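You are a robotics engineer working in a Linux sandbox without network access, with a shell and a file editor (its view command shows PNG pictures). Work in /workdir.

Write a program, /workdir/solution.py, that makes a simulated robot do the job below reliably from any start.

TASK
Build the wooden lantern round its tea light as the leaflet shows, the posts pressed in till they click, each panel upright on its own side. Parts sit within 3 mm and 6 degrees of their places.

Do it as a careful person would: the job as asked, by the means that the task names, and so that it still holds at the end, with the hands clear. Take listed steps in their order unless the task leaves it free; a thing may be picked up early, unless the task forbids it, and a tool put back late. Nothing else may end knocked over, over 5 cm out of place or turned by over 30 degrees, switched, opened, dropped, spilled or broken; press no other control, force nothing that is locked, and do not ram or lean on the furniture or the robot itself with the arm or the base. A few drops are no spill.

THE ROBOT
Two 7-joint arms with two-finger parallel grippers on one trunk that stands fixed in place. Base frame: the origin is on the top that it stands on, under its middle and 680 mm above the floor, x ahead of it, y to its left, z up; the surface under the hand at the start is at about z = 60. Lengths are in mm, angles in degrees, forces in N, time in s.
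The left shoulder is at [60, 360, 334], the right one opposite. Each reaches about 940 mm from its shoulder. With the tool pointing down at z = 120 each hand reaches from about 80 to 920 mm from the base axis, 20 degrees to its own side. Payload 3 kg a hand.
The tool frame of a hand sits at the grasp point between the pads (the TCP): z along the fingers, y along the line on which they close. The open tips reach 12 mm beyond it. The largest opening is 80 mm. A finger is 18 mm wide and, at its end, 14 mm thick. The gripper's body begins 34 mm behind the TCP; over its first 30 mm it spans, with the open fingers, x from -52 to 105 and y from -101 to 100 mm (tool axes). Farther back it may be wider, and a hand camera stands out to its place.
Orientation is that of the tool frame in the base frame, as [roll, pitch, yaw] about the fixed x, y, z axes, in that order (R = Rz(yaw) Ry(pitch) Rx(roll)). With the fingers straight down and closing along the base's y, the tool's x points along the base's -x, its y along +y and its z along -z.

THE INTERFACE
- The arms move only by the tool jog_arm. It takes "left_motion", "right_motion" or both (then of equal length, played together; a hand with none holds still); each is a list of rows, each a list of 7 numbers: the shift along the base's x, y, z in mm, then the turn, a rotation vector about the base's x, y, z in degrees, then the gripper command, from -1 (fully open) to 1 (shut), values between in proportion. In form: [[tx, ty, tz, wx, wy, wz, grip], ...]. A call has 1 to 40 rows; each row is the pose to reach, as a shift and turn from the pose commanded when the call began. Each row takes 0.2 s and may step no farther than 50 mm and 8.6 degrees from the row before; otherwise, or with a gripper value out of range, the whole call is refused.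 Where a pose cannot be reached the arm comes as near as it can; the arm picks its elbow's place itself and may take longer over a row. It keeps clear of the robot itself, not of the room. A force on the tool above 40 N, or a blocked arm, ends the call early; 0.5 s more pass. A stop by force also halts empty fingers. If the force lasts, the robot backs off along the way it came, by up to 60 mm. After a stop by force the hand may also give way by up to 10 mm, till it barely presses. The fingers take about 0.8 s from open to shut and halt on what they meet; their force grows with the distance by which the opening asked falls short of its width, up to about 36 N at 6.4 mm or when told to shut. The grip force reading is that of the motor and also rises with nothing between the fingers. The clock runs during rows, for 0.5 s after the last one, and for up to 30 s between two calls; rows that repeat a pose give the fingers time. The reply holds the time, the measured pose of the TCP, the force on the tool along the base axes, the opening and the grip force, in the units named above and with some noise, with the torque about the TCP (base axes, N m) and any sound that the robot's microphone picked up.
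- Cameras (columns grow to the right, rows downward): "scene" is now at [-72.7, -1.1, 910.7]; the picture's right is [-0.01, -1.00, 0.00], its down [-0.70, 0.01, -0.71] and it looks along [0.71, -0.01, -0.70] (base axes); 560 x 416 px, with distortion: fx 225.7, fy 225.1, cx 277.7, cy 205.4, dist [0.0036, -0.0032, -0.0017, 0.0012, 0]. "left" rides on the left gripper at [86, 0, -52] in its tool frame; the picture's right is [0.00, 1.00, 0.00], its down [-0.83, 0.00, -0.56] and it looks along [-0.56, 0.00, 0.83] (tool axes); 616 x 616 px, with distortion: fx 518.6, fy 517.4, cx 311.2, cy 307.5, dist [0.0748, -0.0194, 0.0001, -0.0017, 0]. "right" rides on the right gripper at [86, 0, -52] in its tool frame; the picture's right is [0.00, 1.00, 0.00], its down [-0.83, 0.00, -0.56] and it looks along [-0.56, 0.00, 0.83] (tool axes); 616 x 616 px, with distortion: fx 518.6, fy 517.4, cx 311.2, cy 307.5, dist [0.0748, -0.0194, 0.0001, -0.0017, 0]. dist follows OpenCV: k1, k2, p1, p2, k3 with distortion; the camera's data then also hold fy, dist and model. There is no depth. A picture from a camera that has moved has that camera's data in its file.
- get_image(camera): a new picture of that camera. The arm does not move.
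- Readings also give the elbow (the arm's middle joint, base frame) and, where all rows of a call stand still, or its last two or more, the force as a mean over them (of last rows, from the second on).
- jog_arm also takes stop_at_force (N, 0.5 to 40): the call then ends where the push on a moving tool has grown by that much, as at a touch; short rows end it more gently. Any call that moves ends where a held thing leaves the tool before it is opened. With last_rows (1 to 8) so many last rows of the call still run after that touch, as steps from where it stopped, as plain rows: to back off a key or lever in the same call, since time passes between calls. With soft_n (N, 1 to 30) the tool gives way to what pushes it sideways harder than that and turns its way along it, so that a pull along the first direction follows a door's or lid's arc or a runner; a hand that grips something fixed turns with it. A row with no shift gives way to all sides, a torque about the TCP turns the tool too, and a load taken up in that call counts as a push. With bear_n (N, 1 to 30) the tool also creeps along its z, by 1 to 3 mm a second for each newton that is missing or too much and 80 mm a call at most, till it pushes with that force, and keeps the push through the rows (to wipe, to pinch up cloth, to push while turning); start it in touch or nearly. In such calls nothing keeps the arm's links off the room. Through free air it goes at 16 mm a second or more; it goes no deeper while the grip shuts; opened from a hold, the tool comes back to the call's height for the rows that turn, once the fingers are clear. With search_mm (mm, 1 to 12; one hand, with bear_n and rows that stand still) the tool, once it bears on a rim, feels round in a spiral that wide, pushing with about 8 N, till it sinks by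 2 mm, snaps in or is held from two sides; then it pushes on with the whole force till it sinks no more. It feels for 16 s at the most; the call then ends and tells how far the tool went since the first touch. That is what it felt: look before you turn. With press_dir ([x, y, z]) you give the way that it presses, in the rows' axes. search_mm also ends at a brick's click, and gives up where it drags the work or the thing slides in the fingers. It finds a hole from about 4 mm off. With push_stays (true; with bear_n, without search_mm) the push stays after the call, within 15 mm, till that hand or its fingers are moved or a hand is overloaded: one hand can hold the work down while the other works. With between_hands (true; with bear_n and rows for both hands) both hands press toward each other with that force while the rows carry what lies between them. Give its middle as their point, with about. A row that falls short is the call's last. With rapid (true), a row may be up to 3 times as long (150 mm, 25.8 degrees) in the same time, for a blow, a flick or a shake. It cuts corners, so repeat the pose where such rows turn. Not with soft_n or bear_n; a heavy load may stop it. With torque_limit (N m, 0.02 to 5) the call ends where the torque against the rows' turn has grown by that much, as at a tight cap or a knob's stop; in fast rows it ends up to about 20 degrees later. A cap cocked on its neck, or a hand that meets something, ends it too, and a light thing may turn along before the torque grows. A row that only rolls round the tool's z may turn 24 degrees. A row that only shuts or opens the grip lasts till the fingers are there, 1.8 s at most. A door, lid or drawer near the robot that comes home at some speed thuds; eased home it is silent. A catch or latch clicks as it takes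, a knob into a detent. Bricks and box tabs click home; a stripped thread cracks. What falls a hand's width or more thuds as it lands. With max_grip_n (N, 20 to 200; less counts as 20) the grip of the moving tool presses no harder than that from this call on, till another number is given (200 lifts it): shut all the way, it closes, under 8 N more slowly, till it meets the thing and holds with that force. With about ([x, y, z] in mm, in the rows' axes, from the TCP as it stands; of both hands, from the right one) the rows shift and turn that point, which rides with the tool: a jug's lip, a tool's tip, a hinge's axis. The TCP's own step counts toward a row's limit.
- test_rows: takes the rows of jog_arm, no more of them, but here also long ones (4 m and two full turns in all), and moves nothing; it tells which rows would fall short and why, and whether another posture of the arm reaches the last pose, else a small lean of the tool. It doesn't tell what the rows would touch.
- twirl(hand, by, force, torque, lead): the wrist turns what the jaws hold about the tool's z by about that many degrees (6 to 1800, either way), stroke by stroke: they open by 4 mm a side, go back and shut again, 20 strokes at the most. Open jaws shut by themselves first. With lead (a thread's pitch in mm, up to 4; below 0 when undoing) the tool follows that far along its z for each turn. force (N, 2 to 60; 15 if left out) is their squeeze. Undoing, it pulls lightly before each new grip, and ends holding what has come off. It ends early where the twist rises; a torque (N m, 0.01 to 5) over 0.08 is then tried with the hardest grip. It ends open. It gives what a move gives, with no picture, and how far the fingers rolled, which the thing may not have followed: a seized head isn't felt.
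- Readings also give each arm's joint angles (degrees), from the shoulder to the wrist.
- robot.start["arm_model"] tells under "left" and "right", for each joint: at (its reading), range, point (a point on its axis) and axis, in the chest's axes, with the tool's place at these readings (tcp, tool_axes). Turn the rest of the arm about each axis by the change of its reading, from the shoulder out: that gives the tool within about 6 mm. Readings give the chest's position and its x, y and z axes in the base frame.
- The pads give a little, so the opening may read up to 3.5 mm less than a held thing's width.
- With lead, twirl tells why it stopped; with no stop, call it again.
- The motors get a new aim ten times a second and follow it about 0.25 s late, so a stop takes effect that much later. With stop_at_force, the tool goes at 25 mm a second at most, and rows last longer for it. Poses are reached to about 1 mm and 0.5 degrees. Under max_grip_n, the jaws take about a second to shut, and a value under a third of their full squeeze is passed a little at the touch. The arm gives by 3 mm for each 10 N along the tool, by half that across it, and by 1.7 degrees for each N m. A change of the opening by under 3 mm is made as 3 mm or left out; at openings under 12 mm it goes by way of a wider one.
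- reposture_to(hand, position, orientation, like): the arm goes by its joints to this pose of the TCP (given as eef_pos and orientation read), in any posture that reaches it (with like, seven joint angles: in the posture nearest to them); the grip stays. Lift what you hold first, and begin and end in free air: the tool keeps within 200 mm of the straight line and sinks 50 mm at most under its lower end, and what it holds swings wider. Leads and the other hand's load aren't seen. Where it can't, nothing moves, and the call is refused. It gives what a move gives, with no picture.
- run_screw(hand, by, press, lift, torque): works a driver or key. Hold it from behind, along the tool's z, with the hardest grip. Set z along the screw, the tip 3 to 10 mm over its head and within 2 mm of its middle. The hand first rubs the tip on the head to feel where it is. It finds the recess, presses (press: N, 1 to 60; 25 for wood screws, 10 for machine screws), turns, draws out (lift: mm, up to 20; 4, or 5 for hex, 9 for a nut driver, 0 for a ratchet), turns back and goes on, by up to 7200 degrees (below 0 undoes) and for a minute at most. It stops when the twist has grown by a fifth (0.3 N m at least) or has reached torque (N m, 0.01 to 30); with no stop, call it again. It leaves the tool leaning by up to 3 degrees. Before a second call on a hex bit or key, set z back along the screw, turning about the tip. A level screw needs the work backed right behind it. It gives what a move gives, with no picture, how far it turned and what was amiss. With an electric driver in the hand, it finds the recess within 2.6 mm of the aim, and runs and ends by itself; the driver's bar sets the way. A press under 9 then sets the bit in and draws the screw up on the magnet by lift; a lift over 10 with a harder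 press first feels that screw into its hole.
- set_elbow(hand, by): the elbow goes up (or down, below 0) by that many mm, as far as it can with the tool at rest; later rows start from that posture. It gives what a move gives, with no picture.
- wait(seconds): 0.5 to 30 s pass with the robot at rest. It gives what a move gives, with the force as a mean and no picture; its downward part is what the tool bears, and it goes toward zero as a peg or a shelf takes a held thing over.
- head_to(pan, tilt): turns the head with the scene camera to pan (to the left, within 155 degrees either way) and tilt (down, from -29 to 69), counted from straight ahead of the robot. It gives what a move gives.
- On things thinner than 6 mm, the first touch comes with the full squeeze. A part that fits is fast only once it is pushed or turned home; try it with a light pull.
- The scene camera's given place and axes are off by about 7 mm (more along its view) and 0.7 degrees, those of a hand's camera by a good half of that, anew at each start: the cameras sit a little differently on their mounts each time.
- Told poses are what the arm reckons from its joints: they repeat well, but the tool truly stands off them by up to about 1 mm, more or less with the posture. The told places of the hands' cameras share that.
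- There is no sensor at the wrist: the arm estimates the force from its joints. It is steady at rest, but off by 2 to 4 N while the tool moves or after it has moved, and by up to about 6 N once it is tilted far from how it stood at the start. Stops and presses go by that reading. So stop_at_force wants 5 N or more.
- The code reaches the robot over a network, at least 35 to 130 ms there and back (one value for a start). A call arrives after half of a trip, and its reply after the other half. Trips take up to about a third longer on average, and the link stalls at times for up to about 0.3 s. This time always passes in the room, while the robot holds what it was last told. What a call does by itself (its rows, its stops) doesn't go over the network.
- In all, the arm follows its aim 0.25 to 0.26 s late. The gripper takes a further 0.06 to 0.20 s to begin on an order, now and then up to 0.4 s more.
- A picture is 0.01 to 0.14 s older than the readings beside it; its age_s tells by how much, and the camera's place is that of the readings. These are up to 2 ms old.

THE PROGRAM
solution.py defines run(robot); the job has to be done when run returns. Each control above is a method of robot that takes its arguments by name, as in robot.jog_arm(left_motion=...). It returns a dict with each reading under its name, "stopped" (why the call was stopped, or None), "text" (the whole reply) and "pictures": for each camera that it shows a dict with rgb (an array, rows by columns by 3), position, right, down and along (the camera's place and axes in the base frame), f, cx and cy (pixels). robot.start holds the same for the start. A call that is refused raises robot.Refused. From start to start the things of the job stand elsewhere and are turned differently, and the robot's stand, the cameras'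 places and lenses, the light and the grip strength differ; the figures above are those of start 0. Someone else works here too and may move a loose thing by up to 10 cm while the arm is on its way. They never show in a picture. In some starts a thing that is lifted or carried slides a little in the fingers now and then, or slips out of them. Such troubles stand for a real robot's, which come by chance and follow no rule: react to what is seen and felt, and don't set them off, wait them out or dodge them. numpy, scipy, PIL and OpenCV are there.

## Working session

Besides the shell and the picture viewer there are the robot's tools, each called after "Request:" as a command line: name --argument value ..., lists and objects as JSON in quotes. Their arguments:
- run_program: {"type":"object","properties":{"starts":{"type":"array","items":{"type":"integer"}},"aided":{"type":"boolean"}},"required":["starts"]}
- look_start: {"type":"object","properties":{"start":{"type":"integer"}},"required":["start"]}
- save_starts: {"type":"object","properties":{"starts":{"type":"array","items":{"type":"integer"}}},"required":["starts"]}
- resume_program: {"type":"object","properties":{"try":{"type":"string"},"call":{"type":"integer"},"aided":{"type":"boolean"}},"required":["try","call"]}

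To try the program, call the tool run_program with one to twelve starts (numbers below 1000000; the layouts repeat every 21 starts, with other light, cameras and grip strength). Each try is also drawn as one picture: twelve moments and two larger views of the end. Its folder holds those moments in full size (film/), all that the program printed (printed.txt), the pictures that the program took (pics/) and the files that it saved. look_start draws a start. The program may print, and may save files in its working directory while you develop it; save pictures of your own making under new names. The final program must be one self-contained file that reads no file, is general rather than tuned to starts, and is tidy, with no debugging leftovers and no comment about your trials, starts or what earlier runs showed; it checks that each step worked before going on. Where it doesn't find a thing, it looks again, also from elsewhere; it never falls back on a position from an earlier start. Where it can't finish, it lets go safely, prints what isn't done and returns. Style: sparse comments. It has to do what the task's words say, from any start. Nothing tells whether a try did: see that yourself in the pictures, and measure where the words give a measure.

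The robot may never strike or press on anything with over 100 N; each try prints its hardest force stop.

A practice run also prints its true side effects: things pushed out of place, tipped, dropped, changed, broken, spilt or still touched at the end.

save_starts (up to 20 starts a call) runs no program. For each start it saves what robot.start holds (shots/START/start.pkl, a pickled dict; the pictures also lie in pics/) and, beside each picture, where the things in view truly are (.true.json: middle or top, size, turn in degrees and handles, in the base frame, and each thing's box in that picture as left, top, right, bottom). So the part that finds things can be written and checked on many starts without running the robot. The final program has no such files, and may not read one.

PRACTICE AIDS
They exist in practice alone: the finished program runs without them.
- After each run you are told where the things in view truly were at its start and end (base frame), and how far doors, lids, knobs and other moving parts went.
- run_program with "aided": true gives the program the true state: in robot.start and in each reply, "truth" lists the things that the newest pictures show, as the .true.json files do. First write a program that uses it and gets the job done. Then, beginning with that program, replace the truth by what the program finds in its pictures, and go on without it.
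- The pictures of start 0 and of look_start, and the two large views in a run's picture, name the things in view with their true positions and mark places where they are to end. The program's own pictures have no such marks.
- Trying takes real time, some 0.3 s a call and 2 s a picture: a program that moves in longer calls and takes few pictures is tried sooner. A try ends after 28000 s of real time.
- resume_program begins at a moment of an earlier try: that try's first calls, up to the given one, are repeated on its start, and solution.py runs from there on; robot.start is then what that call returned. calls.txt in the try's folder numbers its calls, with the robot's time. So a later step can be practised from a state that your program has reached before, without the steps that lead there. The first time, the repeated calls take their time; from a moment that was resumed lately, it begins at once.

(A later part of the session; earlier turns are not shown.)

```bash
cd /workdir && cat src/c_vision.py
```

```text
# ---------------------------------------------------------------- pictures

class Thing:
    def __init__(self, kind, T, shape=None):
        self.kind, self.T, self.shape = kind, T, shape or SHAPES[kind]
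        self.lost = self.fallen = self.tumbled = self.clicked = False
        self.origin, self.views = T, []  # where it was taken from; the pictures that it was found in after a fall

    @property
    def at(self):
        return self.T[:3, 3]

    @property
    def middle(self):
        return apply(self.T, self.shape.middle)

    @property
    def cloud(self):
        return apply(self.T, self.shape.cloud)

    def holds(self, points, grow):
        local = apply(inv(self.T), points)[:, None]
        return (np.abs(local - self.shape.boxes[:, :3]) < self.shape.boxes[:, 3:] + grow).all(2).any(1)


HUES = {  # middle, tolerance, least saturation
    "post": (-29, 13, 0.1), "fir": (-126, 20, 0.14), "house": (131, 22, 0.14), "star": (-78, 8, 0.35),
    "heart": (-3, 10, 0.28),
}


def ramp(value, low, high):
    return np.clip((value - low) / (high - low), 0, 1)


class View:
    """One picture of a hand's camera; `mount` is the shared estimate of how that camera sits off its told place."""

    def __init__(self, picture, tool, opening, mount):
        self.image = picture["rgb"].astype(np.float32)
        self.focal = np.array([picture["f"], picture.get("fy", picture["f"])])
        self.middle = np.array([picture["cx"], picture["cy"]])
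        self.lens = np.asarray(picture.get("dist", np.zeros(5)), float)
        self.tool, self.mount, self.slack = tool, mount, np.zeros(6)
        self.fingers = Thing("fingers", tool, fingers_shape(opening))
        self.place()

    def place(self):
        self.fingers.T = nudged(self.tool, self.slack)
        self.T = self.fingers.T @ CAMERA @ nudged(np.eye(4), self.mount)
        self.free = self.uncovered([(self.fingers.T, box) for box in self.fingers.shape.boxes])

    def uncovered(self, boxes):
        mask = np.ones(self.image.shape[:2], np.float32)
        for T, box in boxes:
            corners = apply(T, box[:3] + lattice(*[(-1, 1)] * 3) * (box[3:] + 0.8))
            if self.rays(corners)[2].min() > 10:
                cv2.fillConvexPoly(mask, cv2.convexHull(self.project(corners)[0].astype(np.int32)), 0)
        return mask

    def clear_of(self, things):
        """Where the picture shows neither the fingers nor the tall parts of these things."""
        return self.free * self.uncovered([(thing.T, box) for thing in things for box in thing.shape.boxes if box[5] > 15])

    def rays(self, points):
        T = self.T.astype(points.dtype)
        c = (points - T[:3, 3]) @ T[:3, :3]
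        depth = np.maximum(c[..., 2], 1)
        return np.clip(c[..., 0] / depth, -1.6, 1.6), np.clip(c[..., 1] / depth, -1.6, 1.6), depth

    def project(self, points):
        x, y, depth = self.rays(points)
        (k1, k2, p1, p2, k3), (fx, fy), (cx, cy) = self.lens.tolist(), self.focal.tolist(), self.middle.tolist()
        r2 = x * x + y * y
        radial = 1 + r2 * (k1 + r2 * (k2 + r2 * k3))
        u = (x * radial + 2 * p1 * x * y + p2 * (r2 + 2 * x * x)) * fx + cx
        v = (y * radial + 2 * p2 * x * y + p1 * (r2 + 2 * y * y)) * fy + cy
        height, width = self.image.shape[:2]
        return np.stack([u, v], -1), (depth > 20) & (u > 4) & (v > 4) & (u < width - 5) & (v < height - 5)

    def channels(self):
        """Colour measures, and under "grain" the local edge direction as a doubled angle."""
        soft = cv2.GaussianBlur(self.image, (0, 0), 1.0)
        r, g, b = np.log(soft + 8).transpose(2, 0, 1)
        tint, grey = np.dstack([r - g, b - g]), soft.mean(2)
        some = np.vstack([tint[::6, ::6].reshape(-1, 2), np.zeros((50, 2), np.float32)])
        red, blue = (tint - np.median(some[norm(some, axis=1) < 0.2], 0)).transpose(2, 0, 1)
        hue, saturation = np.degrees(np.arctan2(blue, red)), np.hypot(red, blue)
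        dx, dy = (cv2.Sobel(soft, cv2.CV_32F, k, 1 - k) / (8 * grey[..., None] + 200) for k in (1, 0))
        grain = cv2.GaussianBlur(np.dstack([(dx * dx - dy * dy).sum(2), 2 * (dx * dy).sum(2)]), (0, 0), 1.6)
        return {"grain": grain / (norm(grain, axis=2, keepdims=True) + 0.02 ** 2),
                "bright": np.log(grey + 8), "warm": np.clip(r - b, -0.2, 0.8), "vivid": saturation,
                **{kind: ramp(np.abs(hue - middle), width + 8, width) * ramp(saturation, 0.6 * least, 1.3 * least)
                   for kind, (middle, width, least) in HUES.items()}}

    def along(self, grain, x, y, ways):
        """How well the grain seen along the rays (x, y) suits edges that run these ways."""
        a, b, c = np.moveaxis((ways @ self.T[:3, :3]).astype(np.float32), -1, 0)
        u, v = a - c * x, b - c * y
        return np.maximum((grain[..., 0] * (v * v - u * u) - grain[..., 1] * 2 * u * v) / (u * u + v * v + 1e-6), 0) ** 2

    def response(self, points, ways):
        points = points.astype(np.float32)
        grain = cv2.remap(self.channels["grain"], self.project(points)[0], None, cv2.INTER_LINEAR)
        return self.along(grain, *self.rays(points)[:2], ways)

    def hidden(self, points, things, grow):
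        eye = self.T[:3, 3]
        blocked = np.zeros(len(points), bool)
        for thing in things:
            back = inv(thing.T)
            start = apply(back, points)[:, None]
            ray = apply(back, eye) - start + 1e-9
            centre, half = thing.shape.boxes[:, :3], thing.shape.boxes[:, 3:] + grow
            a, b = (centre - half - start) / ray, (centre + half - start) / ray
            near, far = np.minimum(a, b).max(2), np.maximum(a, b).min(2)
            blocked |= ((near < far) & (far > 0) & (far < 1)).any(1)
        return blocked

    def visible_edges(self, thing, others):
        edges = thing.shape.edges
        ray = apply(inv(thing.T), self.T[:3, 3]) - edges[:, :3]
        one, two = (edges[:, 6:9] * ray).sum(1) > 0, (edges[:, 9:12] * ray).sum(1) > 0
        edges = edges[np.where(edges[:, 12] > 0, one != two, one | two) & self.project(apply(thing.T, edges[:, :3]))[1]]
        points = apply(thing.T, edges[:, :3])
        keep = ~self.hidden(points, [o for o in [*others, self.fingers] if o is not thing], 0.7)
        if thing.shape.hides_itself:
            keep &= ~self.hidden(points, [thing], -0.2)
        return edges[keep]


class Scan:
    """The contrast found along the normal of each edge sample of a thing that a view should show."""

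    def __init__(self, view, thing, edges, reach):
        self.points = apply(thing.T, edges[:, :3])
        pixels = view.project(self.points)[0]
        along = view.project(self.points + 0.1 * edges[:, 3:6] @ thing.T[:3, :3].T)[0] - pixels
        along /= norm(along, axis=1)[:, None] + 1e-9
        across = np.c_[-along[:, 1], along[:, 0]]
        self.rate = np.stack([((view.project(self.points + 0.1 * axis)[0] - pixels) * across).sum(1) * 10
                              for axis in np.eye(3)], 1)
        self.rows = twist_rows(self.rate, self.points - thing.at)
        self.steps = np.arange(-reach - 3, reach + 3.01, 0.5)
        grid = (pixels[:, None, None] + across[:, None, None] * self.steps[:, None, None]
                + along[:, None, None] * np.arange(-2, 3)[:, None]).astype(np.float32).reshape(len(pixels), -1, 2)
        strip = cv2.remap(view.image, grid, None, cv2.INTER_LINEAR, borderMode=cv2.BORDER_REPLICATE)
        strip = strip.reshape(len(pixels), -1, 5, 3).mean(2)
        self.slope = norm(gaussian_filter1d(strip, 1.3, axis=1, order=1, mode="nearest"), axis=2) * 2
        self.contrast = self.slope / (gaussian_filter1d(strip.mean(2), 4, axis=1, mode="nearest") + 25)
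        left, mid, right = self.slope[:, :-2], self.slope[:, 1:-1], self.slope[:, 2:]
        self.peaks = ((mid > left) & (mid >= right)) * ramp(self.contrast[:, 1:-1], 0.02, 0.07)
        self.places = self.steps[1:-1] + 0.25 * (left - right) / np.minimum(left - 2 * mid + right, -1e-6)

    def nearest(self, reach):
        """How far off the best edge near each sample lies, in pixels, and how much it counts."""
        near = np.exp(-0.5 * np.minimum((self.places / reach) ** 2, 50))
        best = np.arange(len(self.points)), (self.peaks * np.minimum(self.contrast[:, 1:-1], 0.4) * near).argmax(1)
        misses = np.where(self.peaks[best] > 0, self.places[best], 0)
        return misses, self.peaks[best] * np.clip(1 - (misses / (1.5 * reach)) ** 2, 0, 1) ** 2

    def agreement(self, twists, blur):
        """How many samples would lie on an edge after each of these small moves."""
        hits = np.minimum(gaussian_filter1d(self.peaks, 2 * blur, axis=1) * 5 * blur, 1)
        index = np.rint(2 * (twists @ self.rows.T - self.steps[1])).astype(int).clip(0, hits.shape[1] - 1)
        return hits[np.arange(len(hits)), index].sum(1)


def twist_rows(rate, arms):
    return np.c_[rate, np.radians(np.cross(arms, rate))]


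def sightings(views, thing, others):
    pairs = [(view, view.visible_edges(thing, others)) for view in views]
    return [(view, edges) for view, edges in pairs if len(edges) > 5]


def snap(views, thing, others, twists):
    """Moves the thing by whichever of the twists lays its edges best on those in the pictures."""
    votes = -1e-3 * norm(twists, axis=1)
    for view, edges in sightings(views, thing, others):
        edges = edges[::1 + len(edges) // 300]
        reach = min(np.abs(twists @ Scan(view, thing, edges, 1).rows.T).max(), 90)
        votes += Scan(view, thing, edges, np.ceil(reach)).agreement(twists, max(1.0, reach / 14))
    thing.T = nudged(thing.T, twists[votes.argmax()])


def flat_twists(shift, angle, n=15):
    steps = np.linspace(-shift, shift, n)
    grid = lattice(steps, steps, np.linspace(-angle, angle, 9 if angle else 1))
    return np.c_[grid[:, :2], np.zeros((len(grid), 3)), grid[:, 2]]


def free_twists(thing, shift, angle, n=2500):
    spin = np.random.default_rng(0).normal(size=(n, 6)) * np.linspace(0, 0.6, n)[:, None]
    return np.c_[shift * spin[:, :3] + np.cross(np.radians(angle * spin[:, 3:]), thing.at - thing.middle), angle * spin[:, 3:]]


def fit(views, thing, others, spread, axes=np.eye(3), reaches=(3, 2, 1.5, 1.2), anchor=None):
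    """Lays the thing's edges on the pictures; `spread` is how far it may be from `anchor` in mm and degrees."""
    anchor = thing.T if anchor is None else anchor
    frame = np.kron(np.eye(2), axes)
    prior = frame @ np.diag(1 / np.square(spread)) @ frame.T
    seen = sightings(views, thing, others)
    for reach in reaches:
        H, b = prior.copy(), prior @ offset(thing.T, anchor)
        for view, edges in seen:
            scan = Scan(view, thing, edges, np.ceil(2 * reach))
            misses, weights = scan.nearest(reach)
            H += scan.rows.T @ (scan.rows * weights[:, None])
            b += scan.rows.T @ (weights * misses)
        thing.T = nudged(thing.T, np.linalg.solve(H, b))


def match(views, thing, others):
    """The share of the thing's edge samples that lie on an edge, and how many should be in sight."""
    weights = [Scan(view, thing, edges, 3).nearest(1.5)[1] for view, edges in sightings(views, thing, others)]
    count = sum(map(len, weights))
    return sum(map(np.sum, weights)) / max(count, 1), count


def colour_match(views, thing, others):
    views = [view for view, _ in sightings(views, thing, others)]

    def mean(channel, points):
        points, values = apply(thing.T, points), []
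        for view in views if len(points) else ():
            pixels, inside = view.project(points)
            inside &= ~view.hidden(points, [o for o in [*others, view.fingers] if o is not thing], -1.0)
            u, v = np.rint(pixels[inside]).astype(int).T
            values += list(view.channels[channel][v, u])
        return np.mean(values) if values else np.nan if len(points) else 0.0

    factors = [floor + (1 - floor) * ramp(mean(channel, inside) - mean(channel, outside), low, high)
               for channel, inside, outside, low, high, floor in thing.shape.tests]
    return np.prod(np.nan_to_num(factors, nan=0.8))


def align_on_fingers(views):
    """A first guess at one camera's mount, from where it shows the fingers."""
    mount, steps = views[0].mount, np.linspace(-16, 16, 33)
    shifts = lattice(steps, steps, 1.4 * steps[::2])
    votes = -0.01 * np.square(shifts).sum(1)
    for view in views:
        edges, T = view.fingers.shape.edges, view.fingers.T
        points = apply(T, edges[:, :3]) + (shifts @ view.T[:3, :3].T)[:, None]
        votes += view.response(points, edges[:, 3:6] @ T[:3, :3].T).sum(1)
    results = []
    for _ in range(6):
        shift = shifts[votes.argmax()]
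        votes[norm((shifts - shift) * [1, 1, 0.4], axis=1) < 2] = 0
        mount[:] = np.r_[-shift, 0, 0, 0]
        calibrate(views, [])
        results.append((sum(match([view], view.fingers, [])[0] for view in views), tuple(mount)))
    mount[:] = max(results)[1]
    calibrate(views, [])


def calibrate(views, things):
    """Fits the cameras' mounts and the things on the table together; gives how far the table lies off."""
    for view in views:
        view.place()
    mounts = list({id(view.mount): view.mount for view in views}.values())
    blocks = np.arange(6 * (len(mounts) + len(views) + len(things))).reshape(-1, 6) + 1
    at = dict(zip(map(id, [*mounts, *views, *things]), blocks))
    seen = [(thing, *pair) for thing in things for pair in sightings(views, thing, things)]
    seen += [(view.fingers, *pair) for view in views for pair in sightings([view], view.fingers, [])]
    rise = 0.0
    for reach in (10, 10, 8, 6, 5, 4, 3, 2, 2, 1.5, 1.2, 1.2):
        H, b = np.zeros((blocks.size + 1,) * 2), np.zeros(blocks.size + 1)
        for thing, view, edges in seen:
            fingers = thing is view.fingers
            scan = Scan(view, thing, edges, np.ceil(2 * reach))
            misses, weights = scan.nearest(reach)
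            R = view.T[:3, :3]
            index, J = at[id(view.mount)], -twist_rows(scan.rate @ R, (scan.points - view.T[:3, 3]) @ R)
            if not fingers:
                index = np.r_[index, at[id(view)], at[id(thing)], 0]
                J = np.c_[J, -twist_rows(scan.rate, scan.points - view.tool[:3, 3]), scan.rows, scan.rate[:, 2]]
            H[np.ix_(index, index)] += J.T @ (J * weights[:, None])
            b[index] += J.T @ (weights * misses)
        priors = [(m, m, [4] * 3 + [0.4] * 3) for m in mounts] + [(v, v.slack, [0.25] * 3 + [0.03] * 3) for v in views]
        priors += [(t, np.zeros(6), [9, 9, 1e-3, 1e-3, 1e-3, 9]) for t in things]
        for owner, value, spread in priors:
            index = at[id(owner)]
            H[index, index] += 1 / np.square(spread)
            b[index] -= value / np.square(spread)
        H[0, 0] += 0.01
        step = np.linalg.solve(H, b)
        for owner, value, _ in priors[:len(mounts) + len(views)]:
            value += step[at[id(owner)]]
        for thing in things:
            thing.T = nudged(shifted(thing.T, Z * step[0]), step[at[id(thing)]])
        for view in views:
            view.place()
        rise += step[0]
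    return rise


class Ground:
    """The pictures laid onto level planes over a piece of the table, to search for a shape at every place and turn."""

    def __init__(self, views, low, high, cell=3.0, known=()):
        self.views, self.low, self.high, self.cell = views, np.array(low, float), np.array(high, float), cell
        self.masks = [view.clear_of(known) for view in views]

    def lay(self, z):
        if z not in self.laid:
            points = np.dstack([self.x, self.y, np.full_like(self.x, z)])
            self.laid[z] = []
            for view, mask in zip(self.views, self.masks):
                pixels, inside = view.project(points)
                if inside.any():
                    window = tuple(slice(k.min(), k.max() + 1) for k in np.nonzero(inside))
                    pixels = np.ascontiguousarray(pixels[window])
                    free = inside[window] * cv2.remap(mask, pixels, None, cv2.INTER_NEAREST)
                    self.laid[z].append((view, window, pixels, free, view.rays(points[window])))
        return self.laid[z]

    def layer(self, z, what):
        """At height z: a colour channel by its name, or the response to edges that run along a direction."""
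        if (z, what) not in self.layers:
            total, count = np.zeros_like(self.x), np.full_like(self.x, 1e-3)
            for view, window, pixels, free, (x, y, _) in self.lay(z):
                value = cv2.remap(view.channels[what if isinstance(what, str) else "grain"], pixels, None, cv2.INTER_LINEAR)
                if not isinstance(what, str):
                    value = view.along(value, x, y, np.array(what))
                total[window] += value * free
                count[window] += free
            self.layers[z, what] = total / (count if isinstance(what, str) else count + 0.15)
        return self.layers[z, what]

    def mean(self, points, whats):
        total = np.zeros(self.size, np.float32)
        for (x, y, z), what in zip(points, whats):
            i, j = round(x / self.cell) + self.pad, round(y / self.cell) + self.pad
            total += self.layer(3 * round(z / 3), what)[i:i + self.size[0], j:j + self.size[1]]
        return total / max(len(points), 1)

    def search(self, shape, rest, period, count=4):
        """The best scores and poses of a shape that lies as `rest` but for its place and its turn about z."""
        R = rest[:3, :3]
        marks = shape.edges[(np.maximum(shape.edges[:, 6:9] @ R[2], shape.edges[:, 9:12] @ R[2]) > 0.3)
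                            & (shape.edges[:, 12] == 0)]
        marks = marks[::1 + len(marks) // 70]
        radius = norm(apply(rest, shape.cloud)[:, :2], axis=1).max()
        self.pad, self.laid, self.layers = int((radius + 60) / self.cell), {}, {}
        self.size = tuple(((self.high - self.low) / self.cell).astype(int))
        self.x, self.y = np.meshgrid(*((low + self.cell * np.arange(-self.pad, n + self.pad)).astype(np.float32)
                                       for low, n in zip(self.low, self.size)), indexing="ij")
        best, best_yaw = np.zeros(self.size, np.float32), np.zeros(self.size)
        for yaw in np.arange(0, period + 1e-3, min(10, np.degrees(1.4 * self.cell / radius))):
            T = pose(yaw=yaw) @ rest
            d = marks[:, 3:6] @ T[:3, :3].T
            d = d * np.where(d[:, 2] + 1e-3 * d[:, 1] < 0, -1, 1)[:, None]
            heading = np.round(np.arctan2(d[:, 1], d[:, 0]) * 8 / np.pi) * np.pi / 8
            flat = np.hypot(d[:, 0], d[:, 1])
            ways = np.c_[flat * np.cos(heading), flat * np.sin(heading), d[:, 2]].round(1)
            score = self.mean(apply(T, marks[:, :3]), map(tuple, ways))
            for channel, inside, outside, low, high, floor in shape.tests:
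                names = itertools.repeat(channel)
                contrast = self.mean(apply(T, inside), names) - self.mean(apply(T, outside), names)
                score *= floor + (1 - floor) * ramp(contrast, low, high)
            best_yaw[score > best] = yaw
            best = np.maximum(best, score)
        cells = np.argwhere((best == maximum_filter(best, 9)) & (best > 0.02))
        cells = sorted(map(tuple, cells), key=lambda c: -best[c])[:count]
        return [(best[c], pose([*(self.low + self.cell * np.array(c)), 0], best_yaw[c]) @ rest) for c in cells]


def hue_field(views, kind, others, low, high, cell=3.0):
    """For a grid of points: how surely all pictures show the part's hue there, known things aside."""
    grid = np.stack(np.meshgrid(*(np.arange(a, b, cell, dtype=np.float32) for a, b in zip(low, high)), indexing="ij"), -1)
    total = count = 0
    for view in views:
        pixels, inside = view.project(grid.reshape(len(grid), -1, 3))
        seen = inside * cv2.remap(view.clear_of(others), pixels, None, cv2.INTER_NEAREST)
        total, count = total + seen * cv2.remap(view.channels[kind], pixels, None, cv2.INTER_LINEAR), count + seen
    field, points = (total / np.maximum(count + 0.3, 2.5)).ravel() ** 2, grid.reshape(-1, 3)
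    likely = np.nonzero(field > 0.1)[0]
    for other in others:
        near = likely[norm(points[likely] - other.middle, axis=1) < np.ptp(other.shape.cloud, axis=0).max()]
        field[near[other.holds(points[near], 1.5)]] = 0
    return gaussian_filter(field.reshape(grid.shape[:3]), 0.7), points


def fill_hue(views, kind, others, low, high, cell=3.0, n=900):
    """The poses in which a part best fills the space that has its hue."""
    field, points = hue_field(views, kind, others, low, high, cell)
    rng, shape, weights = np.random.default_rng(0), SHAPES[kind], field.ravel().astype(float) ** 3 + 1e-12
    at = points[rng.choice(len(points), n, p=weights / weights.sum())].astype(float)
    axes, best = turn(rng.normal(size=(n, 3)) * 90), np.zeros(n)
    for k, spread in enumerate(np.geomspace(1, 0.04, 180)):
        new_at = at + rng.normal(size=(n, 3)) * 12 * spread
        new_axes = turn(rng.normal(size=(n, 3)) * 25 * spread) @ axes
        cells = ((shape.painted - shape.middle) @ new_axes.transpose(0, 2, 1) + new_at[:, None] - low) / cell
        score = map_coordinates(field, cells.transpose(2, 0, 1), order=1).mean(1)
        better = score > best
        at[better], axes[better], best[better] = new_at[better], new_axes[better], score[better]
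        if k % 45 == 44:
            fitter = np.tile(np.argsort(-best)[:n // 2], 2)
            at, axes, best = at[fitter], axes[fitter], best[fitter]
    poses, live = [], best > max(0.12, best.max() / 2)
    while live.any() and len(poses) < 3:
        k = np.argmax(best * live)
        poses.append(pose(at[k], axes=axes[k]) @ pose(-shape.middle))
        live &= (norm(at - at[k], axis=1) > 10) | (np.abs(axes[:, :, 2] @ axes[k, :, 2]) < 0.97)
    return poses
```

```bash
cd /workdir && ls runs/024_start30/k11* && cat kv.py off.py && python kv.py o1 0.6 024_start30:113 024_start30:114
```

```text
runs/024_start30/k110_pick.pkl
runs/024_start30/k111_pick.pkl
runs/024_start30/k112_pick.pkl
runs/024_start30/k113_place.pkl
runs/024_start30/k114_round.pkl
runs/024_start30/k115_round.pkl
runs/024_start30/k116_round.pkl
runs/024_start30/k117_round.pkl
runs/024_start30/k118_round.pkl
runs/024_start30/k119_round.pkl
from off import *
# kv.py out scale run:k[:i,j] ...
ims=[]
for a in sys.argv[3:]:
    r,k,*idx=a.split(':'); f=glob.glob(f'runs/{r}/k{int(k):03d}_*.pkl')[0]
    views,things,others=load(f)
    for i in (eval(idx[0]+',') if idx else range(min(3,len(views)))): ims.append(draw(views[i],things if not os.environ.get('RAW') else [],things+others,float(sys.argv[2])))
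n=3 if len(ims)>4 or len(ims)==3 else 2
while len(ims)%n: ims.append(ims[0]*0)
cv2.imwrite(f'v/{sys.argv[1]}.png',np.vstack([np.hstack(ims[k:k+n]) for k in range(0,len(ims),n)])[...,::-1])
from lib import *
class Fake:
    Refused=RuntimeError
    def __init__(s,st): s.start=dict(st)
def setq(job,arm,q):
    T=arm.chain.forward(np.array(q)[None])[0]; r=job.link.reply
    r[arm.hand+'_joint angles']=list(q); r[arm.hand+'_eef_pos']=list(T[:3,3]); r[arm.hand+'_orientation']=list(S.Rotation.from_matrix(T[:3,:3]).as_euler('xyz',degrees=True))
def unplain(p):
    sh=S.Shape(0); sh.__dict__.update(p[2]); return S.Thing(p[0],p[1],sh)
def layout(s):
    f=f'/workdir/v/layout{s}.pkl'
    ks=[k for k in sorted(glob.glob('/workdir/runs/*/k001_survey.pkl')) if int(k.split('start')[1].split('/')[0])%21==s and int(k.split('/')[3][:3])>=13]
    if not os.path.exists(f) and ks:
        _,things,_=load(ks[-1]); st=pickle.load(open(f'/workdir/shots/{s}/start.pkl','rb'))
        pickle.dump(({k:v for k,v in st.items() if k!='pictures'},[t for t in things if t.kind=='base'][0].at[2],[(t.kind,t.T) for t in things]),open(f,'wb'))
    if not os.path.exists(f):
        views,M,things,st=survey(s); w=S.World(); w.z=[t for t in things if t.kind=='base'][0].at[2]
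        if not any(t.kind=='leaflet' for t in things):
            for h in S.HANDS: S.align_on_fingers([v for v in views if v.mount is M[h]])
            for k in ('leaflet','post holder','panel holder','panel holder'):
                t=S.Thing(k,S.pose()); t.lost=True; w.things.append(t); w.find(views,t)
        pickle.dump(({k:v for k,v in st.items() if k!='pictures'},w.z,[(t.kind,t.T) for t in w.things+things]),open(f,'wb'))
    return pickle.load(open(f,'rb'))
def mkjob(s):
    st,z,things=layout(s)
    job=S.Job(Fake(st)); w=job.world
    for arm in job.arms: setq(job,arm,arm.home); job.link.reply[arm.hand+'_width']=38
    w.z=z; w.things=[S.Thing(*t) for t in things]; job.lantern=w.all('base')[0]; job.planner=S.Planner(w,job.arms,job.lantern)
    return job
def advance(job,out,route=True):
    P=job.planner; L=job.lantern; kind=P.todo[0]; plan=P.plan_fetch()
    if not plan or plan.cost>8 or len(P.fitted) in (1,5) and job.awkward():
        sl=P.plan_slide()
        if sl: L.T=sl.seat; out.append(f'SLIDE{sl.arm.hand[0]}{sl.cost:.0f}({L.at[0]:.0f},{L.at[1]:.0f})'); plan=P.plan_fetch()
        else: out.append('noslide')
    out.append(f'{kind[:2]}:{plan.arm.hand[0]}{plan.cost:.1f}/{S.slant(plan.grip.pose):.0f}')
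    return plan
def commit(job,plan):
    P=job.planner; L=job.lantern; kind=P.todo[0]
    job.world.things.remove(plan.thing); L.shape=L.shape.joined(plan.thing.shape,S.SEATS[kind][plan.seat],kind!="tea light"); P.fitted.append((kind,plan.seat))
def dry(s):
    job=mkjob(s); P=job.planner; out=[f'{s}:']; t0=time.time()
    while P.todo:
        plan=advance(job,out)
        if not plan: break
        arm=plan.arm; setq(job,arm.other,arm.other.home)
        try:
            r=arm.surroundings().route(arm.q,plan.q,arm.boxes()); out[-1]+=f'r{len(r)}'
            setq(job,arm,arm.chain.solve(S.shifted(plan.thing.T@plan.grip.pose,S.Z*135)[None],plan.q[None])[0][0])
            arm.load,arm.grip,arm.hold=plan.thing,S.inv(plan.grip.pose),plan.grip.width; job.seat=plan.seat
            seat,q=job.choose_seat(arm); r=arm.surroundings().route(arm.q,q,arm.boxes()); out[-1]+=f'{len(r)}'; setq(job,arm,q)
        except S.Trouble as e: out.append('['+str(e)+']')
        arm.load=None
        commit(job,plan)
    return ' '.join(out)+f' cpu {time.time()-t0:.0f}'
def load(f):
    d=pickle.load(open(f,'rb')); views=[]; mounts={}
    for im,focal,mid,lens,tool,mount,slack,op in d['views']:
        m=mounts.setdefault(tuple(mount),mount)
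        v=S.View(dict(rgb=im,f=focal[0],fy=focal[1],cx=mid[0],cy=mid[1],dist=lens),tool,op,m); v.slack=slack; v.place(); views.append(v)
    return views,[unplain(p) for p in d['things']],[unplain(p) for p in d['others']]
if __name__=='__main__':
    from multiprocessing import Pool
    with Pool(2) as p:
        for r in p.imap(dry,map(int,sys.argv[1:])): print(r,flush=True)
```

View /workdir/v/o1.png

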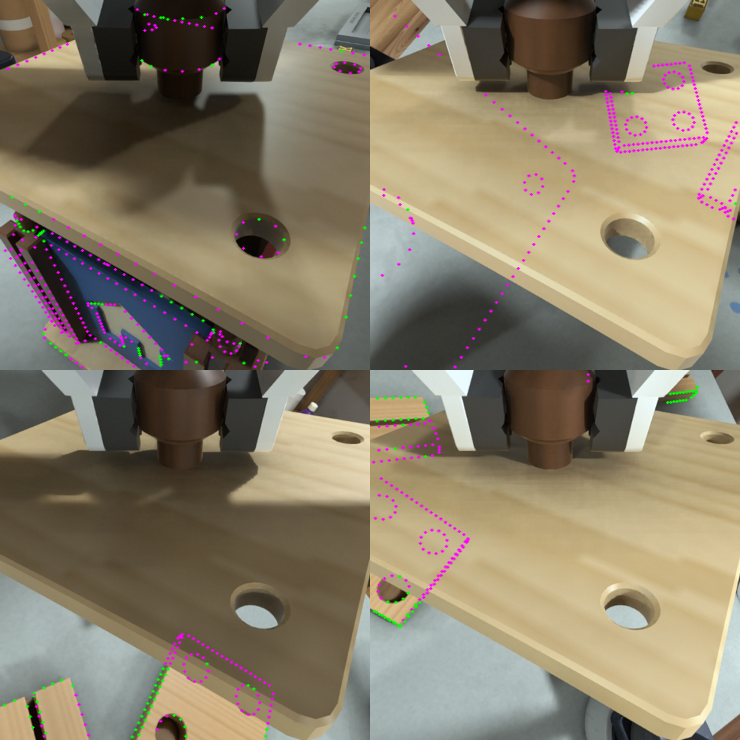

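```bash
cd /workdir && cat src/f_motion.py
```

```text
# ---------------------------------------------------------------- moving the arms

MAST = np.array([[0, 0, 20, 62], [0, 0, 90, 62], [0, 0, 160, 55], *[[-30, 0, z, 45] for z in range(220, 900, 60)]])
JOINT_WEIGHTS = np.array([1.5, 1.5, 1, 1, 0.5, 0.5, 0.4])


class Obstacles:
    """All that one arm has to keep clear of."""

    def __init__(self, arm, things, other_q):
        other, column = arm.other.chain, arm.chain.link_of == 0
        hand = Thing("hand", other.forward(other_q[None])[0], arm.other.shape)
        self.chain, self.floor = arm.chain, arm.world.z
        self.cloud = np.vstack([thing.cloud for thing in [*things, hand]])
        self.tree = cKDTree(self.cloud)
        self.balls = np.vstack([MAST[:, :3], other.spheres(other_q[None])[0], self.chain.balls[column]])
        self.radii = np.r_[MAST[:, 3], other.radii, self.chain.radii[column]]

    def from_boxes(self, tools, boxes):
        """For each tool pose and each box that rides on the tool: the gap to the nearest obstacle, up to 50 mm."""
        centres, radii = np.vstack([self.cloud, self.balls]), np.r_[np.zeros(len(self.cloud)), self.radii]
        low, high = (boxes[:, :3] - boxes[:, 3:]).min(0) - 50, (boxes[:, :3] + boxes[:, 3:]).max(0) + 50
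        gaps = np.minimum(50, tools[:, 2, :3] @ boxes[:, :3].T - np.abs(tools[:, 2, :3]) @ boxes[:, 3:].T
                          + tools[:, 2, 3:] - self.floor)
        centres, bounds = np.ascontiguousarray(centres.T), (high - low)[:, None] / 2 + radii
        for gap, T in zip(gaps, tools):
            local = T[:3, :3].T @ (centres - T[:3, 3:])
            near = (np.abs(local - (low + high)[:, None] / 2) < bounds).all(0)
            outside = np.maximum(np.abs(local[:, near] - boxes[:, :3, None]) - boxes[:, 3:, None], 0)
            gap[:] = np.minimum(gap, (norm(outside, axis=1) - radii[near]).min(1, initial=50))
        return gaps

    def from_arm(self, q):
        moving = self.chain.link_of > 0
        centres, radii = self.chain.spheres(q)[:, moving], self.chain.radii[moving]
        gaps = np.minimum(self.tree.query(centres, distance_upper_bound=130)[0], centres[..., 2] - self.floor)
        robot = cdist(centres.reshape(-1, 3), self.balls).reshape(len(q), len(radii), -1) - self.radii
        robot[:, self.chain.link_of[moving] < 4, -4:] = np.inf
        return (np.minimum(gaps, robot.min(2)) - radii).min(1)

    def from_all(self, q, boxes):
        return np.minimum(self.from_boxes(self.chain.forward(q), boxes).min(1), self.from_arm(q))

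    def stations(self, path, opening):
        """For each of many paths, given as arrays of tool poses: its cost, and the posture to start it from."""
        shape = path[0].shape[:-2]
        path, opening = np.array(path).reshape(len(path), -1, 4, 4), np.broadcast_to(opening, shape).ravel()
        count = path.shape[1]
        q = np.vstack([self.chain.seeds(path[0], swivel) for swivel in (0, -40, 40)])
        cost, alive = np.repeat([0, 0.2, 0.2], count), np.arange(3 * count)
        for k, poses in enumerate(path):
            q, short = self.chain.solve(poses[alive % count], q)
            gap = self.from_arm(q)
            cost[alive] += (self.chain.strain(q) + 5 * ramp(gap, 45, 8) ** 2) / len(path) + 99 * ((short > 1) | (gap < 8))
            if k == 0:
                start = q.copy()
            q, alive = q[cost[alive] < 15], alive[cost[alive] < 15]
            if not len(alive):
                break
        best = cost.reshape(3, count).argmin(0) * count + np.arange(count)
        cost, start = cost[best], start[best]
        for k in np.nonzero(cost < 15)[0]:
            gaps = self.from_boxes(path[:, k], hand_shape(round(opening[k])).boxes).min(0)
            body, fingers = gaps[:2].min(), gaps[2:].min()
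            cost[k] += 3 * ramp(body, 16, 3) ** 2 + 2 * ramp(fingers, 4, 0) + 99 * (body < 3 or fingers < 0.8)
        return np.where(cost < 15, cost, np.inf).reshape(shape), start.reshape(*shape, 7)

    def waypoints(self, ends, boxes):
        """Free postures above and between two postures."""
        chain, rng = self.chain, np.random.default_rng(0)
        moves = list(itertools.product((0, 1), (40, 100, 170, 250), (0, 0.1, 0.25)))
        tools = chain.forward(ends[[end for end, _, _ in moves]])
        for T, (_, rise, inward) in zip(tools, moves):
            T[:3, 3] += rise * Z + inward * (chain.shoulder - T[:3, 3]) * [1, 1, 0]
        raised = chain.solve(tools, ends[[end for end, _, _ in moves]])[0]
        pairs = raised[rng.integers(len(raised), size=(2, 500))]
        strewn = pairs[0] + rng.random((500, 1)) * (pairs[1] - pairs[0]) + rng.normal(size=(500, 7)) * 22
        at = chain.forward(strewn)[:, :3, 3]
        strewn = strewn[(at[:, 0] > 200) & (at[:, 0] < 800) & (np.abs(at[:, 1]) < 620) & (at[:, 2] < self.floor + 620)]
        strewn = strewn[(chain.strain(strewn) < 8) & (self.from_all(strewn, boxes) > 28)]
        return np.vstack([raised[chain.strain(raised) < 20], strewn[:90]])

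    def route(self, start, goal, boxes):
        """Postures that lead from start to goal with as much room as can be had."""
        nodes = ends = np.array([start, goal])
        at_ends = self.from_all(ends, boxes)

        @functools.cache
        def room(i, j):
            q = np.linspace(nodes[i], nodes[j], 2 + int(np.abs((nodes[j] - nodes[i]) * JOINT_WEIGHTS).max() / 3))
            gaps = self.from_all(q, boxes)
            excused = gaps > (at_ends - 2 + 0.6 * np.abs((q[:, None] - ends) * JOINT_WEIGHTS).max(2)).min(1)
            return gaps[~excused].min(initial=50)

        if room(0, 1) > 28:
            return [goal]
        nodes = np.vstack([ends, self.waypoints(ends, boxes)])
        for needed in 28, 15, 8:
            lengths = cdist(nodes * JOINT_WEIGHTS, nodes * JOINT_WEIGHTS) + 25
            for _ in range(250):
                after, way = dijkstra(lengths, indices=1, return_predecessors=True)[1], [0]
                if after[0] < 0:
                    break
                while way[-1] != 1 and room(*sorted((way[-1], after[way[-1]]))) > needed:
                    way.append(after[way[-1]])
                if way[-1] == 1:
                    return nodes[way[1:]]
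                lengths[way[-1], after[way[-1]]] = lengths[after[way[-1]], way[-1]] = 0
        raise Trouble("there is no clear way for the arm")


class Link:
    """The robot, with its newest readings."""

    def __init__(self, robot):
        self.robot, self.reply, self.clicks = robot, robot.start, 0

    def call(self, name, **arguments):
        try:
            self.reply = getattr(self.robot, name)(**arguments)
        except self.robot.Refused as refusal:
            raise Trouble(f"{name} was refused: {refusal}") from refusal
        self.clicks += any(word in str(self.reply.get("heard")) for word in ("snap", "click"))
        return self.reply


class Arm:
    def __init__(self, link, hand, world):
        self.link, self.hand, self.world = link, hand, world
        self.chain = Chain(link.reply, hand)
        self.side = np.sign(self.chain.shoulder[1])
        self.mount, self.squeeze = np.zeros(6), -1.0
        self.home = self.posture(pose([412, self.side * 607, 480], axes=DOWN))
        self.other = self.load = self.grip = self.hold = None

    @property
    def tool(self):
        return tool_reading(self.link.reply, self.hand)

    @property
    def q(self):
        return np.array(self.link.reply[self.hand + "_joint angles"], float)

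    @property
    def width(self):
        return self.link.reply[self.hand + "_width"]

    @property
    def force(self):
        return np.array(self.link.reply[self.hand + "_ft_force"])

    @property
    def shape(self):
        return hand_shape(round(self.width))

    def obstacles(self, *left_out):
        """What will be in the way once the other arm is parked."""
        return Obstacles(self, self.world.but(self.load, self.other.load, *left_out), self.other.home)

    def surroundings(self):
        return Obstacles(self, self.world.but(self.load), self.other.q)

    def boxes(self):
        if not self.load:
            return self.shape.boxes
        points = apply(self.grip, self.load.shape.cloud)
        return np.vstack([self.shape.boxes, boxes_between(points.min(0), points.max(0))])

    def carry(self):
        if self.load:
            self.load.T = self.tool @ self.grip
        for arm in self, self.other:
            if arm.load and arm.width < arm.hold - 2.5:
                load, arm.load = arm.load, None
                load.lost = load.fallen = True
                raise Trouble(f"the {load.kind} slipped out of the fingers")

    def move(self, shift=(0, 0, 0), spin=(0, 0, 0), step=25.0, rest=0, **options):
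        """One straight move; gives by how much it fell short."""
        twist, before = np.r_[shift, spin].astype(float), self.tool
        n = int(np.clip(np.ceil(max(norm(shift) / step, norm(spin) / 5)), 1, 40 - rest))
        rows = [[*(twist * min(k / n, 1)).round(3).tolist(), self.squeeze] for k in range(1, n + 1 + rest)]
        self.link.call("jog_arm", **{self.hand + "_motion": rows}, **options)
        self.carry()
        return offset(self.tool, nudged(before, twist))

    def go(self, goal, within=2.0, step=5.0):
        """Moves through free air, stopping at any touch, till the tool reads this near to the goal."""
        for _ in range(3):
            miss = offset(self.tool, goal)
            if norm(miss[:3]) < within and norm(miss[3:]) < within / 2:
                return
            short = self.move(miss[:3], miss[3:], step, stop_at_force=10)
            if self.link.reply["stopped"] or norm(short[:3]) > 5:
                raise Blocked(f"the {self.hand} hand did not get through: {self.link.reply['stopped']}")

    def open(self, opening):
        self.squeeze = 1 - min(opening, 80) / 40
        if abs(self.width - min(opening, 80)) > 1:
            self.move()

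    def shut(self):
        self.squeeze = 1.0
        self.move(rest=2)

    def let_go(self):
        self.load = None
        self.open(self.width + 15)

    def look(self):
        self.link.call("wait", seconds=0.5)
        self.carry()
        picture = self.link.robot.get_image(camera=self.hand)["pictures"][self.hand]
        return View(picture, self.tool, self.width, self.mount)

    def swing(self, q):
        """Goes by the joints, in pieces where the tool would stray far from a straight line."""
        start = self.q
        tools, sweep = self.chain.forward(np.linspace(start, q, 15)), np.abs(q - start).max()
        at, goal = tools[:, :3, 3], tools[-1]
        strays = norm(at - np.linspace(at[0], at[-1], 15), axis=1).max() > 120 or at[:, 2].min() < at[[0, -1], 2].min() - 30
        if strays or sweep > 170:
            self.swing((start + q) / 2)
            return self.swing(q)
        if sweep < 1:
            return
        try:
            angles = Rotation.from_matrix(goal[:3, :3]).as_euler("xyz", degrees=True)
            self.link.call("reposture_to", hand=self.hand, position=goal[:3, 3].tolist(), orientation=angles.tolist(),
                           like=q.tolist())
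        except Trouble:
            for T in tools[2::3]:
                self.go(T, 4, 25)
        self.carry()
        if self.link.reply["stopped"]:
            way = self.chain.forward((self.q + 0.02 * (q - start))[None])[0, :3, 3] - self.chain.forward(self.q[None])[0, :3, 3]
            way *= 40 / (norm(way) + 1e-6)
            self.world.things.append(Thing("obstacle", shifted(self.tool, way), self.shape))
            self.move(-way, step=5, stop_at_force=10)
            raise Trouble(f"the {self.hand} arm met something that it did not know of")

    def travel(self, goal):
        for q in self.surroundings().route(self.q, goal, self.boxes()):
            self.swing(q)

    def rise(self):
        """Goes straight up till the hand and its load are above the parts."""
        boxes, T = self.boxes(), self.tool
        lowest = (T[2, 3] + boxes[:, :3] @ T[2, :3] - boxes[:, 3:] @ np.abs(T[2, :3])).min()
        if lowest < self.world.z + 130:
            self.move(Z * (self.world.z + 140 - lowest), step=12)

    def withdraw(self, by=60):
        self.move(-by * self.tool[:3, 2], step=5, stop_at_force=10)

    def posture(self, T):
        return self.chain.solve(T[None], self.chain.seeds(T[None], 0), 40)[0][0]

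    def park(self):
        if np.abs(self.q - self.home).max() > 8:
            self.travel(self.home)

    def viewpoint(self, point, distance, unlike):
        """The cost and posture of the best view of a point, with the hand turned unlike it was for the given views."""
        tools = []
        for yaw, pitch, roll in itertools.product(range(0, 360, 30), (0, 17, 34), (0, -22, 22)):
            R = turn(Z * yaw) @ DOWN @ turn(Y * pitch) @ turn(X * roll)
            tools.append(pose(point - R @ (CAMERA[:3, 3] + distance * CAMERA[:3, 2]), axes=R))
        tools, obstacles = np.array(tools), self.obstacles()
        sights = (tools @ CAMERA)[:, :3, 2]
        cost, q = obstacles.stations([tools], self.width)
        cost += 3 * (1 + sights[:, 2]) + np.abs(q - self.q).max(1) / 200
        cost += 9 * ramp(obstacles.from_boxes(tools, self.boxes()).min(1), 50, 15)
        sight_lines = point - sights[:, None] * np.linspace(70, distance, 12)[:, None]
        cost += 6 * (obstacles.tree.query(sight_lines)[0].min(1) < 15)
        for view in unlike:
            cost += 2 * ramp(tools[:, :3, 1] @ view.tool[:3, 1], 0, 1) + 3 * ramp(sights @ view.T[:3, 2], 0.75, 1)
        return cost.min(), q[cost.argmin()]

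    def look_at(self, point, distance, unlike=()):
        self.other.park()
        cost, q = self.viewpoint(point, distance, unlike)
        if not np.isfinite(cost):
            raise Trouble(f"the {self.hand} hand cannot get a view there")
        self.travel(q)
        return self.look()
```

```bash
cd /workdir && python kv.py o1 1.3 024_start30:113 && grep -n "k113_place" -B12 -A8 runs/024_start30/log.txt | cut -c1-200
```

```text
1422-  #804 t1137.7 jog l [ -4.67  -1.84 -23.64   0.     0.34  -0.01  -0.15] -> [ 197.4 -224.1   28.3] F [0.  0.6 0.1] w 46.00 0.00  
1423-  #805 t1138.8 jog l [-0.86 -0.75 -4.25 -0.13 -0.14  0.05 -0.15] -> [ 197.  -225.1   24.1] F [ 0.2 -0.1 -0.5] w 46.00 0.20  
1424-  #806 t1140.4 jog l [0. 0. 0. 0. 0. 0. 1.] -> [ 197.  -225.1   24.1] F [ 0.5 -0.3 -0.5] w 24.00 31.30  
1425-  #807 t1141.9 jog l [ 0.  0. 50.  0.  0.  0.  1.] -> [ 196.5 -224.7   73.6] F [ 0.9 -0.8 -1.9] w 24.00 31.10  
1426-      TRUE lantern roof 196 -225 66 81 0
1427-  #808 t1144.7 jog l [  0.     0.   122.03   0.     0.     0.     1.  ] -> [ 196.3 -224.9  195.9] F [-0.5 -0.2 -3.2] w 24.00 31.00  
1428-      TRUE lantern roof 196 -225 189 81 0
1429-  #809 t1147.7 rep l [242.05 -32.43 209.1 ] -> [242.9 -32.4 209. ] F [ 0.3 -1.7  0.5] w 24.00 30.80 11.30 
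1430-      TRUE lantern roof 243 -32 202 0 0
1431-      TRUE panel holder 406 194 11 -92 0
1432-  #810 t1148.7 rep l [242.05 -32.43 169.1 ] -> [242.2 -32.  168.8] F [-0.4 -1.2 -1. ] w 24.00 31.10 11.60 
1433-      TRUE lantern roof 242 -32 162 0 0
1434:   kept k113_place
1435-track lantern 0.46 212 [ 0.15  0.65 -0.43 -0.16 -0.08 -1.06] [242.51 -31.63  -0.39] -1.23
1436-   find lantern 0.77 [212.5   15.49  53.8 ] [0. 0. 1.] -1.03
1437-!!! TROUBLE the lantern is not where it was 
1438-  #813 t1152.8 jog l [ 0.    0.   26.03  0.    0.    0.    1.  ] -> [242.  -32.1 195.3] F [ 0.5  0.6 -1.8] w 24.00 31.50  
1439-      TRUE lantern roof 242 -32 188 0 0
1440-  #814 t1154.4 rep l [235.32 -24.04 307.33] -> [234.9 -23.5 307. ] F [-0.5  0.7 -2.3] w 24.00 30.20 0.60 
1441-      TRUE lantern roof 237 -26 301 3 29
1442-  #817 t1158.5 rep l [361.47  77.13 262.31] -> [361.4  77.5 262.7] F [-0.7  0.  -0.9] w 24.00 30.80 0.30 
```

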